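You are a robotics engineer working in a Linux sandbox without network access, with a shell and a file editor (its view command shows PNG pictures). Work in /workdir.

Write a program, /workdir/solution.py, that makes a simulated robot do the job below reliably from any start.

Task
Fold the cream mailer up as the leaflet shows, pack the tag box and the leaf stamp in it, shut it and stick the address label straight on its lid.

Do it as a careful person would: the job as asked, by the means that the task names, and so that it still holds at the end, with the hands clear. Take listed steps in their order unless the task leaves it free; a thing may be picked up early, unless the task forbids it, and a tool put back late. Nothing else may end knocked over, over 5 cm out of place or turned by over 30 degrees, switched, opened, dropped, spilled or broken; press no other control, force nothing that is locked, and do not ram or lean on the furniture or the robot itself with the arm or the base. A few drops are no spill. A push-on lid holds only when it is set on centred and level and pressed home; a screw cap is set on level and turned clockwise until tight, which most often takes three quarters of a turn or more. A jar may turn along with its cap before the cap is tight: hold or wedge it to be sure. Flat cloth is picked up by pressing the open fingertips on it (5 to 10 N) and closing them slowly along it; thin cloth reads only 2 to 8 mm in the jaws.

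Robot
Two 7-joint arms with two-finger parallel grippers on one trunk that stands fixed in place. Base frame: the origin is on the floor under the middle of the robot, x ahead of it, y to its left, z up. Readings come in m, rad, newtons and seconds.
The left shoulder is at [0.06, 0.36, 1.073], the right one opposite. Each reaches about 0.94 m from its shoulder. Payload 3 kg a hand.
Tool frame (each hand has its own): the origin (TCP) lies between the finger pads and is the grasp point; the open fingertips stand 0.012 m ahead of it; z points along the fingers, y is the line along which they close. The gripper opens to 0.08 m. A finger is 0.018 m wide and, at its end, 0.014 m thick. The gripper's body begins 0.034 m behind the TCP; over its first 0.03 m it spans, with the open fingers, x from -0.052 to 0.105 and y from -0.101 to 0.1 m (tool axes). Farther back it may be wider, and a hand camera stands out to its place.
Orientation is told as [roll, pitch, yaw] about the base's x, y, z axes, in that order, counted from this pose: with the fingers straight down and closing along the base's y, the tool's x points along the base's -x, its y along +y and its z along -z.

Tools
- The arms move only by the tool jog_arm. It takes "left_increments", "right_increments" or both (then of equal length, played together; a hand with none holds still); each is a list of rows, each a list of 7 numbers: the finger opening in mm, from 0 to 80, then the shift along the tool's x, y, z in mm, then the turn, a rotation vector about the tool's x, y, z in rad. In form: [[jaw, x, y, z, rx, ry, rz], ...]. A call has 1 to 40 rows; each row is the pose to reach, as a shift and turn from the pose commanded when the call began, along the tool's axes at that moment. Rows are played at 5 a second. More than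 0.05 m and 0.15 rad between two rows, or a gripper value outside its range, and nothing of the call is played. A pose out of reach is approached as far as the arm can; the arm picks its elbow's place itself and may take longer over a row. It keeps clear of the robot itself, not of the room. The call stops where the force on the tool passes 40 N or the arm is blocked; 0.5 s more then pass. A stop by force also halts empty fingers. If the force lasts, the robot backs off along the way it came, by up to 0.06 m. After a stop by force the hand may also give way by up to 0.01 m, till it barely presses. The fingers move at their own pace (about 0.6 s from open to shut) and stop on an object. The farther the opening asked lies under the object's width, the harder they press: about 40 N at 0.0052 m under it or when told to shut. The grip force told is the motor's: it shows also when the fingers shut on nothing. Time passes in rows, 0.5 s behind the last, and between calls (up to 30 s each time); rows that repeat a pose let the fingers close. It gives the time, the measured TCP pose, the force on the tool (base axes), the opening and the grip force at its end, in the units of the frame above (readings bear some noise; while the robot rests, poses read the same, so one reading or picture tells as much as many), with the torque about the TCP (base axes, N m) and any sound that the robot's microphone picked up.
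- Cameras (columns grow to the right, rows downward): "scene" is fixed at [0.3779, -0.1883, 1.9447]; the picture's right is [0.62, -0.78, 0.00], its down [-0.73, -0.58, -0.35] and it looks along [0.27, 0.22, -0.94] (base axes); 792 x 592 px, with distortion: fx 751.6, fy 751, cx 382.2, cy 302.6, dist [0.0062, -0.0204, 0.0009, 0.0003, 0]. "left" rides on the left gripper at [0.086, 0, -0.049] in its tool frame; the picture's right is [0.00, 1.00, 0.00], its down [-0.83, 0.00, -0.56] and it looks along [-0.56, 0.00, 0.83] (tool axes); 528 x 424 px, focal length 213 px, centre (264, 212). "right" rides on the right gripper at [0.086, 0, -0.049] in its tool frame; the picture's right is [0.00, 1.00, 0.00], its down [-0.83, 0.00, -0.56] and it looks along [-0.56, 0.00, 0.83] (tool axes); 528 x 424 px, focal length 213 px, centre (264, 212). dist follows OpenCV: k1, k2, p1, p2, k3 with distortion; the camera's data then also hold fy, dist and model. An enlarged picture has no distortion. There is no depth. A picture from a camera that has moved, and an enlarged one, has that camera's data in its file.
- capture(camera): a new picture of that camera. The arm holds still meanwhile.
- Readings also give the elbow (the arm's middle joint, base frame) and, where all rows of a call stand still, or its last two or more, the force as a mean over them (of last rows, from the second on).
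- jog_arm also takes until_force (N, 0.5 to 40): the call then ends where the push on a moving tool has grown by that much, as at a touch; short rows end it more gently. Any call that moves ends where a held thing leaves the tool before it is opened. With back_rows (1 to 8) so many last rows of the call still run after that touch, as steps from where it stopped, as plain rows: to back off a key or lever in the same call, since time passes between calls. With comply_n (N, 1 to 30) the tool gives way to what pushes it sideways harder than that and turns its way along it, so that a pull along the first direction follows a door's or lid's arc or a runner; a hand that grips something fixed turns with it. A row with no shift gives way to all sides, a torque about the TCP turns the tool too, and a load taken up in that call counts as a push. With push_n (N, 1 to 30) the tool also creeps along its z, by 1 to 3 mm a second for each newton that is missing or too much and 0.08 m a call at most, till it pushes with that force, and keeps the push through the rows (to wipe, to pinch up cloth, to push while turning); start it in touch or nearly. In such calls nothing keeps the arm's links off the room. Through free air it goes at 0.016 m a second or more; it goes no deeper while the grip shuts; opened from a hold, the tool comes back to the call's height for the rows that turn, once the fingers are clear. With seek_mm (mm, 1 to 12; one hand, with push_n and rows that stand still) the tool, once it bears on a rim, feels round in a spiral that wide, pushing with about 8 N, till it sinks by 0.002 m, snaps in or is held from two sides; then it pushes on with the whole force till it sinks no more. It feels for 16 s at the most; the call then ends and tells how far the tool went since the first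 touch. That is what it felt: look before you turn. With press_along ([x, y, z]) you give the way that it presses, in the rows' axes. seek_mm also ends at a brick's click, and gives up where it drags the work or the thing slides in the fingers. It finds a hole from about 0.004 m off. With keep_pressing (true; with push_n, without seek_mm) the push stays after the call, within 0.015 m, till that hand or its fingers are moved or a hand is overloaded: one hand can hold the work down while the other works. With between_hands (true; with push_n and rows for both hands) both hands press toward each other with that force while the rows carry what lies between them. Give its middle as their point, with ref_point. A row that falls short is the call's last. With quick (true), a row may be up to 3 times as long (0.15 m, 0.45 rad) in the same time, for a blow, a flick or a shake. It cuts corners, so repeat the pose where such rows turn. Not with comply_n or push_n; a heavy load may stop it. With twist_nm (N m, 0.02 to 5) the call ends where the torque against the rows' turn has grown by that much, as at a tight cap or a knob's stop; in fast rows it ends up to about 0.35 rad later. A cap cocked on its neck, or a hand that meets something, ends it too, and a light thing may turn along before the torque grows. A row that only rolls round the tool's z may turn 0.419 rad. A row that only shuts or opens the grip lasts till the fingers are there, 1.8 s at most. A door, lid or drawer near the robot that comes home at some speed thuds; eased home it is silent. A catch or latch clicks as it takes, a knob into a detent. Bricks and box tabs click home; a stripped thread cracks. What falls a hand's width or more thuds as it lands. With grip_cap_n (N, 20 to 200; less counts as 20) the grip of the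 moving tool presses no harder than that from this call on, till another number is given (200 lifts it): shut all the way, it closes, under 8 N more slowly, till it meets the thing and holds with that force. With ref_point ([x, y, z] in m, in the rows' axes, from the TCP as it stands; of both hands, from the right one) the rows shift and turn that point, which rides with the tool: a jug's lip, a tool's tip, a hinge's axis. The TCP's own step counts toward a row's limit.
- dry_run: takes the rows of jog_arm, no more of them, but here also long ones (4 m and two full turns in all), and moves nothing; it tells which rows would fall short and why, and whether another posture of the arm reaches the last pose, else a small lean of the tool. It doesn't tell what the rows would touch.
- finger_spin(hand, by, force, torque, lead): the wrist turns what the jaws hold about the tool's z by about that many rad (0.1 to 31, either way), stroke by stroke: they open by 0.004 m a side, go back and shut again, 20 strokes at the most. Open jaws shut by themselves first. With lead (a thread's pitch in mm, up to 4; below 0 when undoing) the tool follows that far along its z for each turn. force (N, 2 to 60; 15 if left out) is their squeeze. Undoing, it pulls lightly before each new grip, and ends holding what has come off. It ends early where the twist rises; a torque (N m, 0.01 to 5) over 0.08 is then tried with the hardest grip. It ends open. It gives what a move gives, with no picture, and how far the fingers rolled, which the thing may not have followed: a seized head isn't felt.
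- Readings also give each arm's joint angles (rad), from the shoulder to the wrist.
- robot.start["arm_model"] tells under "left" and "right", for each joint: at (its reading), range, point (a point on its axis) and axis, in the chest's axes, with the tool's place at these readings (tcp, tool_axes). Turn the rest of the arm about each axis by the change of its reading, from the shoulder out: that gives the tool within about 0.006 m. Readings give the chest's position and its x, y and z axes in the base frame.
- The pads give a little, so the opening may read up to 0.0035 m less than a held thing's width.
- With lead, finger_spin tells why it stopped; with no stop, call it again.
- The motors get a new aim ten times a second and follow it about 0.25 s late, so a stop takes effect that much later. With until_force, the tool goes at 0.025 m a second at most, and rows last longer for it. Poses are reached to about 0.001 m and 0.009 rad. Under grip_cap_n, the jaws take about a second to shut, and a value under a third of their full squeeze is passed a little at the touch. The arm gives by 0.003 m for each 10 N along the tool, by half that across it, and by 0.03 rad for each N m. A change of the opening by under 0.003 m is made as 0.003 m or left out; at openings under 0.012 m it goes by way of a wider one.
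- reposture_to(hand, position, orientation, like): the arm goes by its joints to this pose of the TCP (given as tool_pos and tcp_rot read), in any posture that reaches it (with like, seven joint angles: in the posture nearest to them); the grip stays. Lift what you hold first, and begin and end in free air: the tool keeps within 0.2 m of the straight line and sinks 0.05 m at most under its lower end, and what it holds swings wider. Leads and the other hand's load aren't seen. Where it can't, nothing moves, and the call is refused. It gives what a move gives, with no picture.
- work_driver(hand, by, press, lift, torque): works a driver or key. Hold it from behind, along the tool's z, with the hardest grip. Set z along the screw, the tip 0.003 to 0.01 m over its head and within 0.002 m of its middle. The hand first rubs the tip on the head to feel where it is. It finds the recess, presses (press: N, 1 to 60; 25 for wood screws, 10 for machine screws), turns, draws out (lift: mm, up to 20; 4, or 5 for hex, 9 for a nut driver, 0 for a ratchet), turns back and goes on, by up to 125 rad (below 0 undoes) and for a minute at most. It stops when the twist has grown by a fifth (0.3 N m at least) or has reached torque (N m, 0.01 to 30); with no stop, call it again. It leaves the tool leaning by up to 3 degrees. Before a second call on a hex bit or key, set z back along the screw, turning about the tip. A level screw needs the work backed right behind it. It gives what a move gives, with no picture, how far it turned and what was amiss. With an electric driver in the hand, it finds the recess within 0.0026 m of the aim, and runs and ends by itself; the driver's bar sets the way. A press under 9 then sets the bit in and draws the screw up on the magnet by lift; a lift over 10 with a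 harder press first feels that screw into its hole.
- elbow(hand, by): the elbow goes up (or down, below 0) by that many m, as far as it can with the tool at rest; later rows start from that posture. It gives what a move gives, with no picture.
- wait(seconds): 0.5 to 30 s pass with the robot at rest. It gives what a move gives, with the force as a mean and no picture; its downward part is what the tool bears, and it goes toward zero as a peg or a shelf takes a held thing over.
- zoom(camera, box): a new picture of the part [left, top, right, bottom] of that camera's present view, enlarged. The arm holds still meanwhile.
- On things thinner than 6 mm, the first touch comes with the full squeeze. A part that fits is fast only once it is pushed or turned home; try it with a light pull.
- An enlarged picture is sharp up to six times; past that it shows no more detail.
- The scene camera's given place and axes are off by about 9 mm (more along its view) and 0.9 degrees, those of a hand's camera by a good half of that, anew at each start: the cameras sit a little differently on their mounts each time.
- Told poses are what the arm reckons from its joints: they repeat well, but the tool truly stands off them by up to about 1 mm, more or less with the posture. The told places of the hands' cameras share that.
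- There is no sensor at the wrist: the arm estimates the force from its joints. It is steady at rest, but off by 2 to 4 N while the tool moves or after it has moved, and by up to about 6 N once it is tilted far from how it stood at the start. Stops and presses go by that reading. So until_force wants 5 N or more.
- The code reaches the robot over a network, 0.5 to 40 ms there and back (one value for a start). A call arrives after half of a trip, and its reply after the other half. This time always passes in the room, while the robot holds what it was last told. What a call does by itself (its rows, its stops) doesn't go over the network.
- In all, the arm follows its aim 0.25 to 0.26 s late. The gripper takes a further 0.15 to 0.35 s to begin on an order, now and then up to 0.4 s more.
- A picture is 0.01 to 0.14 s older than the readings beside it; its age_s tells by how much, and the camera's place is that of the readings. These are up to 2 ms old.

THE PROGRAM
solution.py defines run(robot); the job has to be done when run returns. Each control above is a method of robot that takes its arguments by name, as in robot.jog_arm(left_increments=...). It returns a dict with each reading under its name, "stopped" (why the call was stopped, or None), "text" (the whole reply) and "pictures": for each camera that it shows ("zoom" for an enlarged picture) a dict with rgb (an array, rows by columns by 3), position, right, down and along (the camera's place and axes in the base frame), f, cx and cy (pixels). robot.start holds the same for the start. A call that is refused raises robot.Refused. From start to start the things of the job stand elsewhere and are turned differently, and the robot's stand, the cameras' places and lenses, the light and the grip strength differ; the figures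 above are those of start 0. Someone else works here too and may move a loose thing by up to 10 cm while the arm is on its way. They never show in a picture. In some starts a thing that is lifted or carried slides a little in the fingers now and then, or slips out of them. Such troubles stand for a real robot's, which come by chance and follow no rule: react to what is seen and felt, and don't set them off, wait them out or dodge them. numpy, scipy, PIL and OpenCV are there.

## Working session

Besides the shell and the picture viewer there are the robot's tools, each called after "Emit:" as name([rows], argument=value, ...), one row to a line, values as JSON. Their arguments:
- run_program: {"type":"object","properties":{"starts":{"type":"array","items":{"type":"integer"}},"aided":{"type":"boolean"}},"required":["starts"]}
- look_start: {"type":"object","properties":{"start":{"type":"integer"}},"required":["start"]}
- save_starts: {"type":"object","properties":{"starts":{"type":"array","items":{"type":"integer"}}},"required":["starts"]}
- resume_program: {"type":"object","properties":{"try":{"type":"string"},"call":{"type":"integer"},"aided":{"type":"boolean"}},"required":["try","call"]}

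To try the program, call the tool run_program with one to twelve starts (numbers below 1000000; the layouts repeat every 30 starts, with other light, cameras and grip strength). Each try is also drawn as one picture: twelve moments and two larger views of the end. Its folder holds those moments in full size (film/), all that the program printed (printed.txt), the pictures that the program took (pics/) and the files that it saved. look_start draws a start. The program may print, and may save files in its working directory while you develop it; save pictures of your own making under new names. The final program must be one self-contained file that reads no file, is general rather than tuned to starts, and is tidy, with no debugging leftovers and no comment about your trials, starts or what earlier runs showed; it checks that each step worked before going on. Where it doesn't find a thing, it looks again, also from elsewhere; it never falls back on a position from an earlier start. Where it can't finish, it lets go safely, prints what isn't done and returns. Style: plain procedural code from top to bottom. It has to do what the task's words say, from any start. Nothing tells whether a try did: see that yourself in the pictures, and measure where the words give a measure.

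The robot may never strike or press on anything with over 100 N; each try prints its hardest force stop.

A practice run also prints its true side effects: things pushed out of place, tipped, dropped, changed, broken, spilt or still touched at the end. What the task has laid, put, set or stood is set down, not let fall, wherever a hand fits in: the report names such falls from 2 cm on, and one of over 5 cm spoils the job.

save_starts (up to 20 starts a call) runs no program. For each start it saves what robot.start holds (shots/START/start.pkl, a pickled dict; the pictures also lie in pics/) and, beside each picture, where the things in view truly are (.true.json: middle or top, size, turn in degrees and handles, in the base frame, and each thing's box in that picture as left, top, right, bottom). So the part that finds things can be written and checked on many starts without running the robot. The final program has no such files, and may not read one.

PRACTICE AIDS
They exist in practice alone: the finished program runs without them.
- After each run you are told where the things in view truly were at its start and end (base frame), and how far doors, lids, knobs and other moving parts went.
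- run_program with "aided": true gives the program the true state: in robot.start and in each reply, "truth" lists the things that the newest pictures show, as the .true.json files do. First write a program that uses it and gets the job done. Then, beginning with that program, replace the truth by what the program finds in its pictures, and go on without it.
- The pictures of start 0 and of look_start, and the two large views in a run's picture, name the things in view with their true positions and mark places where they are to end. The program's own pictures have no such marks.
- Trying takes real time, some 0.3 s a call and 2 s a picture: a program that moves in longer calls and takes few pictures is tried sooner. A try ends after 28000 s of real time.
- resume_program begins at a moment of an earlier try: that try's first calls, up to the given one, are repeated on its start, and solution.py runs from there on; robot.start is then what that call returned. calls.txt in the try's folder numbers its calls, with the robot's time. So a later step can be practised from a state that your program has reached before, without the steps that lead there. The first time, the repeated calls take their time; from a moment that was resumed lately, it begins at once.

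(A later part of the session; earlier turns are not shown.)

```bash
cd /workdir; ls; ls dev; wc -l dev/*.py
```

```text
__pycache__
dev
pics
runs
shots
solution.py
start0
v
aid.py
aided.py
aided_053.py
arms.py
debug.py
fold.py
fold_053.py
fold_056.py
fold_057.py
fold_old.py
kin.py
lg.sh
lib0.py
looks.py
mk.sh
model.py
model_056.py
model_057.py
model_dev.py
model_old.py
mont.py
motion.py
motion_057.py
off.py
reg.py
resid.py
see.py
see_056.py
see_057.py
stub.py
tv.py
vis.py
    25 dev/aid.py
    75 dev/aided.py
    62 dev/aided_053.py
    37 dev/arms.py
    85 dev/debug.py
   715 dev/fold.py
   503 dev/fold_053.py
   652 dev/fold_056.py
   679 dev/fold_057.py
   407 dev/fold_old.py
    33 dev/kin.py
    49 dev/lib0.py
    15 dev/looks.py
   109 dev/model.py
   109 dev/model_056.py
   109 dev/model_057.py
     5 dev/model_dev.py
    41 dev/model_old.py
    14 dev/mont.py
   237 dev/motion.py
   237 dev/motion_057.py
    50 dev/off.py
    23 dev/reg.py
    23 dev/resid.py
   275 dev/see.py
   252 dev/see_056.py
   274 dev/see_057.py
    47 dev/stub.py
    15 dev/tv.py
    19 dev/vis.py
  5176 total
```

```bash
cd /workdir; grep -E "VISION FAIL|!! TROUBLE|hanging|laid|MOVED" runs/063_start*/log.txt | cut -c1-220; cat v/reg.txt | tail -20
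```

```text
runs/063_start121/log.txt:hanging [ -1.8 -14.3 116.1] 1.1 0.94
runs/063_start121/log.txt:laid [ -0.4 -18.5  62.8] 0.2 0.99
runs/063_start124/log.txt:hanging [ -0.9 -15.3 115.9] 1.6 0.95
runs/063_start124/log.txt:laid [  0.2 -17.4  64.2] 0.2 0.98
runs/063_start125/log.txt:hanging [ -1.4 -14.3 115.4] 1.6 0.98
runs/063_start125/log.txt:laid [ -1.1 -18.4  61.7] -0.4 1.0
runs/063_start126/log.txt:hanging [  1.9 -17.8 114.9] 0.7 0.99
runs/063_start126/log.txt:laid [  2.5 -22.   61.6] -0.0 0.99
runs/063_start128/log.txt:hanging [ -1.5 -16.3 114.3] 0.8 0.99
runs/063_start128/log.txt:laid [ -0.5 -21.6  61.6] -1.1 0.99
runs/063_start130/log.txt:hanging [ -0.5 -17.2 116.4] 0.7 0.96
runs/063_start130/log.txt:laid [  0.2 -21.   62.3] -0.2 0.99
runs/063_start131/log.txt:look#49 r share 0.77 ('wing', -1)=98 err[-0.1 -2.1  0.3] true 90 VISION FAIL
runs/063_start131/log.txt:hanging [ -0.3 -13.4 116.1] 1.6 0.96
runs/063_start131/log.txt:laid [  0.2 -18.1  62.1] 0.7 1.0
runs/063_start136/log.txt:!! TROUBLE the tag box is not in the tray
runs/063_start136/log.txt:!! TROUBLE the tag box is not in the tray
runs/063_start138/log.txt:hanging [ -2.  -14.3 114.9] 2.3 0.94
runs/063_start138/log.txt:laid [ -1.5 -16.9  64. ] 0.4 0.97
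runs/063_start143/log.txt:look#35 l share 0.86 front=74 err[-2.2 -0.6 -0.9] true 84 VISION FAIL
runs/063_start143/log.txt:look#36 l share 0.85 front=71 err[-1.8 -0.8 -0.7] true 87 VISION FAIL
runs/063_start143/log.txt:look#37 l share 0.84 front=76 err[-1.6 -0.6 -0.7] true 87 VISION FAIL
runs/063_start143/log.txt:hanging [  0.9 -13.9 115.3] 1.3 0.96
runs/063_start143/log.txt:laid [  1.7 -16.3  65. ] 0.2 0.98
runs/063_start144/log.txt:hanging [ -0.2 -13.5 116.2] 0.9 0.91
runs/063_start144/log.txt:laid [ -0.7 -17.7  62.9] -0.5 0.99
runs/063_start149/log.txt:look#54 r share 0.50  err[-0.6  1.3  0.5]  VISION FAIL
runs/063_start149/log.txt:hanging [ -0.3 -17.4 113.9] 1.0 0.98
runs/063_start149/log.txt:laid [  0.  -20.1  61.5] -0.4 1.0
057_start102 41 -1 () 0.70 [-0.9 -0.4  1.4] [] 
057_start102 52 -1 (('wing', -1),) 0.75 [-1.9  0.6  0.2] [np.float64(2.4)] 
057_start90 25 1 ('front', ('front ear', 1), ('front ear', -1)) 0.92 [-0.4 -0.1 -0.2] [np.float64(2.1), np.float64(0.7), np.float64(-6.9)] 
057_start90 36 -1 () 0.70 [-1.6 -0.3 -0.1] [] 
057_start90 42 1 ('tuck',) 0.85 [-1.   1.  -0.7] [np.float64(8.2)] 
057_start90 44 1 (('wing', 1),) 0.74 [ 0.1  1.  -0.3] [-0.1] 
057_start90 45 1 (('wing', 1),) 0.72 [ 0.3  0.4 -0.7] [np.float64(0.2)] 
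057_start90 46 -1 (('wing', -1),) 0.73 [-0.1 -0.1  0.6] [-0.2] 
057_start90 47 -1 (('wing', -1),) 0.76 [-0.1  0.5 -0.3] [np.float64(3.0)] 
057_start90 48 1 ('lid',) 0.87 [ 0.1  1.6 -0.4] [np.float64(88.5)] 
057_start107 30 1 ('front', ('front ear', 1), ('front ear', -1)) 0.88 [-0.8 -0.3  0.1] [np.float64(-9.9), 12.7, np.float64(-7.3)] 
057_start107 49 1 (('wing', 1),) 0.73 [ 0.3  0.5 -0.4] [np.float64(-0.5)] 
057_start107 50 1 (('wing', 1),) 0.74 [-1.1  0.1  0.4] [np.float64(4.0)] 
057_start107 55 1 ('lid',) 0.87 [-4.4  2.3  0.1] [np.float64(3.4)] 
057_start97 28 1 ('front', ('front ear', 1), ('front ear', -1)) 0.96 [1.6 1.4 0.2] [np.float64(2.4), np.float64(0.1), np.float64(-6.7)] 
057_start97 47 1 (('wing', 1),) 0.74 [2.3 1.6 0.6] [-0.1] 
057_start115 32 1 ('front', ('front ear', 1), ('front ear', -1)) 0.83 [ 0.4 -0.9 -0.1] [np.float64(-11.2), 13.3, np.float64(-6.7)] 
057_start115 43 -1 () 0.63 [ 1.6  0.1 -0.1] [] 
057_start115 51 1 (('wing', 1),) 0.75 [ 1.2  1.6 -0.1] [-0.1] 
216 share pct [0.63, 0.76, 0.88, 0.93] err [1.1 2.2 5.1] time 1.23 5.58
```

```bash
cd /workdir; sed -n '/== pack the tag box/,$p' runs/063_start136/log.txt | cut -c1-260 | head -120; cat runs/063_start136/printed.txt | tail
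```

```text
== pack the tag box
  t593 R[ 188 -347  255] j80.0
  t594 R[ 188 -347  248] j80.0
  t595 R[ 159 -292  255] j80.0
  t596 R[ 160 -292  150] j80.0
thing#37 tag box [608.9 -31.3 766. ] -2.5 share 1.00 [-1.1  0.7  9. ] -2.0
  t600 R[  83 -291   47] j74.1
  t602 R[  82 -292   29] j74.1
  t604 R[  83 -291   29]
  t605 R[  83 -291   29] j79.8
  t608 R[ 188 -346  254] j79.8
  t608 R[ 187 -347  250] j79.8
  t610 R[ 205 -300  254] j79.8
  t611 R[ 205 -300  149] j79.8
thing#39 tag box [683.2 -39.9 766. ] -2.3 share 1.00 [-0.8  1.1  9. ] -2.0
  t615 R[ 157 -300   47] j73.8
  t616 R[ 158 -299   38] e[0.9 0.5 9.4] j73.8 stopped in row 4 (right hand): the force on the tool changed by as much as was asked; the commanded pose now lies on the row's line, as far along as the tool got
  t618 R[ 158 -300   39] j79.8
  t620 R[ 191 -347  254] e[ 3.2 -0.7 -1.3] j79.8
  t621 R[ 188 -347  254] j79.8
  t622 R[ 188 -347  248] j79.8
  t623 R[ 205 -301  255] j79.8
  t624 R[ 205 -300  148] j79.8
thing#41 tag box [683.1 -39.9 766. ] -2.4 share 1.00 [-0.9  1.1  9. ] -2.0
  t628 R[ 157 -300   47] j73.8
  t630 R[ 158 -299   38] e[1.1 1.  9.4] F[-1  0  4] j73.8 stopped in row 4 (right hand): the force on the tool changed by as much as was asked; the commanded pose now lies on the row's line, as far along as the tool got
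  t631 R[ 158 -299   39] j79.8
  t633 R[ 190 -347  254] e[ 2.3 -1.1 -1.5] j79.8
  t634 R[ 188 -346  255] j79.8
  t635 R[ 188 -346  249] j79.8
  t636 R[ 205 -301  254] j79.8
  t638 R[ 205 -301  149] j79.8
thing#43 tag box [683.2 -40.1 766. ] -2.3 share 1.00 [-0.8  0.9  9. ] -2.0
  t641 R[ 157 -301   47] j73.8
  t642 R[ 158 -300   40] e[ 0.7  0.1 10.5] j73.8 stopped in row 4 (right hand): the force on the tool changed by as much as was asked; the commanded pose now lies on the row's line, as far along as the tool got
  t644 R[ 158 -300   40] j79.8
  t646 R[ 187 -347  255] e[-1.2 -0.8 -0.3] j79.8
  t647 R[ 188 -347  255] j79.8
  t648 R[ 188 -347  249] j79.8
  t649 R[ 206 -300  254] j79.8
  t650 R[ 206 -301  149] j79.8
thing#45 tag box [683.1 -40.  766. ] -2.3 share 1.00 [-0.9  1.   9. ] -2.0
  t654 R[ 158 -300   48] j73.8
  t656 R[ 157 -300   38] e[0.5 0.5 9.3] ea1.2 j73.8 stopped in row 4 (right hand): the force on the tool changed by as much as was asked; the commanded pose now lies on the row's line, as far along as the tool got
  t657 R[ 158 -300   39] j79.8
!! TROUBLE the tag box is not in the tray
  t658 L[-51 271 261] j60.0
  t659 R[ 158 -300   87] j79.8
  t661 L[-50 270 272] j60.0
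  t665 R[ -46 -271  275] e[ 4.3 -1.4  3.2] ea1.4 j59.7
  t666 R[ -50 -270  272] j59.7
  t669 L[-60  30 302] j79.8
  t670 L[-60  30 302] j79.8 left hand out of reach, approached as far as the arm can: row 1
find#46 True share 0.84 [526.9 258.4] -0.0 [-0.1 -0.6 -0. ] [526.2 260.1 740. ]
  t676 L[-10 112 262] j79.8
look#47 l share 0.89  err[ 0.6  0.9 -0.2] 
  t679 L[-50 270 212] j60.0
  t682 R[ 188 -345  255] j79.8
  t683 R[ 188 -345  249] j79.8
  t684 R[ 204 -299  254] j79.8
  t686 R[ 204 -300  148] j79.8
thing#49 tag box [683.4 -39.9 766. ] -2.4 share 1.00 [-0.6  1.1  9. ] -2.0
  t690 R[ 157 -299   47] j73.8
  t691 R[ 158 -298   38] e[0.7 0.8 9.3] j73.8 stopped in row 4 (right hand): the force on the tool changed by as much as was asked; the commanded pose now lies on the row's line, as far along as the tool got
  t692 R[ 157 -299   39] j79.8
  t695 R[ 191 -347  254] e[ 3.2 -1.3 -0.7] j79.8
  t696 R[ 188 -345  255] j79.8
  t696 R[ 188 -345  249] j79.8
  t698 R[ 204 -299  255] j79.8
  t699 R[ 204 -298  150] j79.8
thing#51 tag box [683.3 -39.8 766. ] -2.4 share 1.00 [-0.7  1.2  9. ] -2.0
  t703 R[ 157 -299   47] j73.8
  t705 R[ 158 -299   38] e[0.8 0.5 9.2] j73.8 stopped in row 4 (right hand): the force on the tool changed by as much as was asked; the commanded pose now lies on the row's line, as far along as the tool got
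  t706 R[ 158 -299   39] j79.8
  t708 R[ 191 -347  253] e[ 3.5 -1.7 -1.8] j79.8
  t709 R[ 188 -345  255] j79.8
  t710 R[ 188 -345  249] j79.8
  t711 R[ 204 -299  254] j79.8
  t713 R[ 204 -300  148] j79.8
thing#53 tag box [683.4 -40.1 766. ] -2.4 share 1.00 [-0.6  0.9  9. ] -2.0
  t717 R[ 157 -300   47] j73.8
  t718 R[ 158 -299   38] e[0.7 0.4 9.3] F[0 0 4] j73.8 stopped in row 4 (right hand): the force on the tool changed by as much as was asked; the commanded pose now lies on the row's line, as far along as the tool got
  t720 R[ 158 -299   39] F[1 1 4] j79.8
  t722 R[ 191 -346  254] e[ 3.1 -0.4 -0.8] j79.8
  t723 R[ 188 -345  255] j79.8
  t724 R[ 188 -345  248] j79.8
  t725 R[ 204 -299  254] j79.8
  t726 R[ 204 -299  149] j79.8
thing#55 tag box [683.3 -40.1 766. ] -2.4 share 1.00 [-0.7  0.9  9. ] -2.0
  t730 R[ 158 -299   47] j73.8
  t732 R[ 157 -299   39] e[ 0.5 -0.1 10.3] j73.8 stopped in row 4 (right hand): the force on the tool changed by as much as was asked; the commanded pose now lies on the row's line, as far along as the tool got
  t733 R[ 157 -300   39] j79.8
  t735 R[ 188 -346  255] j79.8
  t736 R[ 188 -346  249] j79.8
  t737 R[ 203 -299  255] j79.8
  t739 R[ 203 -300  149] j79.8
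thing#57 tag box [683.2 -39.9 766. ] -2.4 share 1.00 [-0.8  1.1  9. ] -2.0
  t743 R[ 157 -299   47] j73.8
  t745 R[ 157 -298   39] e[0.5 0.9 9.6] j73.8 stopped in row 4 (right hand): the force on the tool changed by as much as was asked; the commanded pose now lies on the row's line, as far along as the tool got
  t746 R[ 157 -298   39] F[1 2 4] j79.8
!! TROUBLE the tag box is not in the tray
  t747 L[-50 269 262] j60.0 (rF[1 2 5])
  t748 R[ 157 -299   87] e[-0.2 -0.6 -1.4] j79.8
  t750 L[-50 269 272] j60.0
  t754 R[ -47 -271  275] e[ 3.3 -0.7  2.6] j59.7
  t754 R[ -50 -270  272] j59.7
  t758 L[-60  30 302] j79.8
  t759 L[-60  30 302] j79.8 left hand out of reach, approached as far as the arm can: row 1
find#58 True share 0.91 [526.1 258.7] -0.0 [-0.9 -0.3 -0. ] [526.2 260.1 740. ]
  t764 L[ -9 112 262] j79.8
look#59 l share 0.90  err[ 0.9  1.  -0.2] 
  t767 L[-50 270 212] j60.0
  t770 R[ 188 -346  255] j79.8
  t771 R[ 188 -346  248] j79.8
  t772 R[ 205 -299  254] j79.8
  t774 R[ 205 -299  150] j79.8
thing#61 tag box [683.2 -40.1 766. ] -2.4 share 1.00 [-0.8  0.9  9. ] -2.0
  t778 R[ 156 -299   47] j73.8
  t779 R[ 157 -299   38] e[0.4 0.8 9.3] ea1.2 j73.8 stopped in row 4 (right hand): the force on the tool changed by as much as was asked; the commanded pose now lies on the row's line, as far along as the tool got
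  t781 R[ 157 -299   39] j79.8
Stopped: the tag box is not in the tray. Not done: pack the tag box; pack the leaf stamp; fold the tuck flap; fold the left wing; fold the right wing; shut the lid; stick the label on; check the box
```

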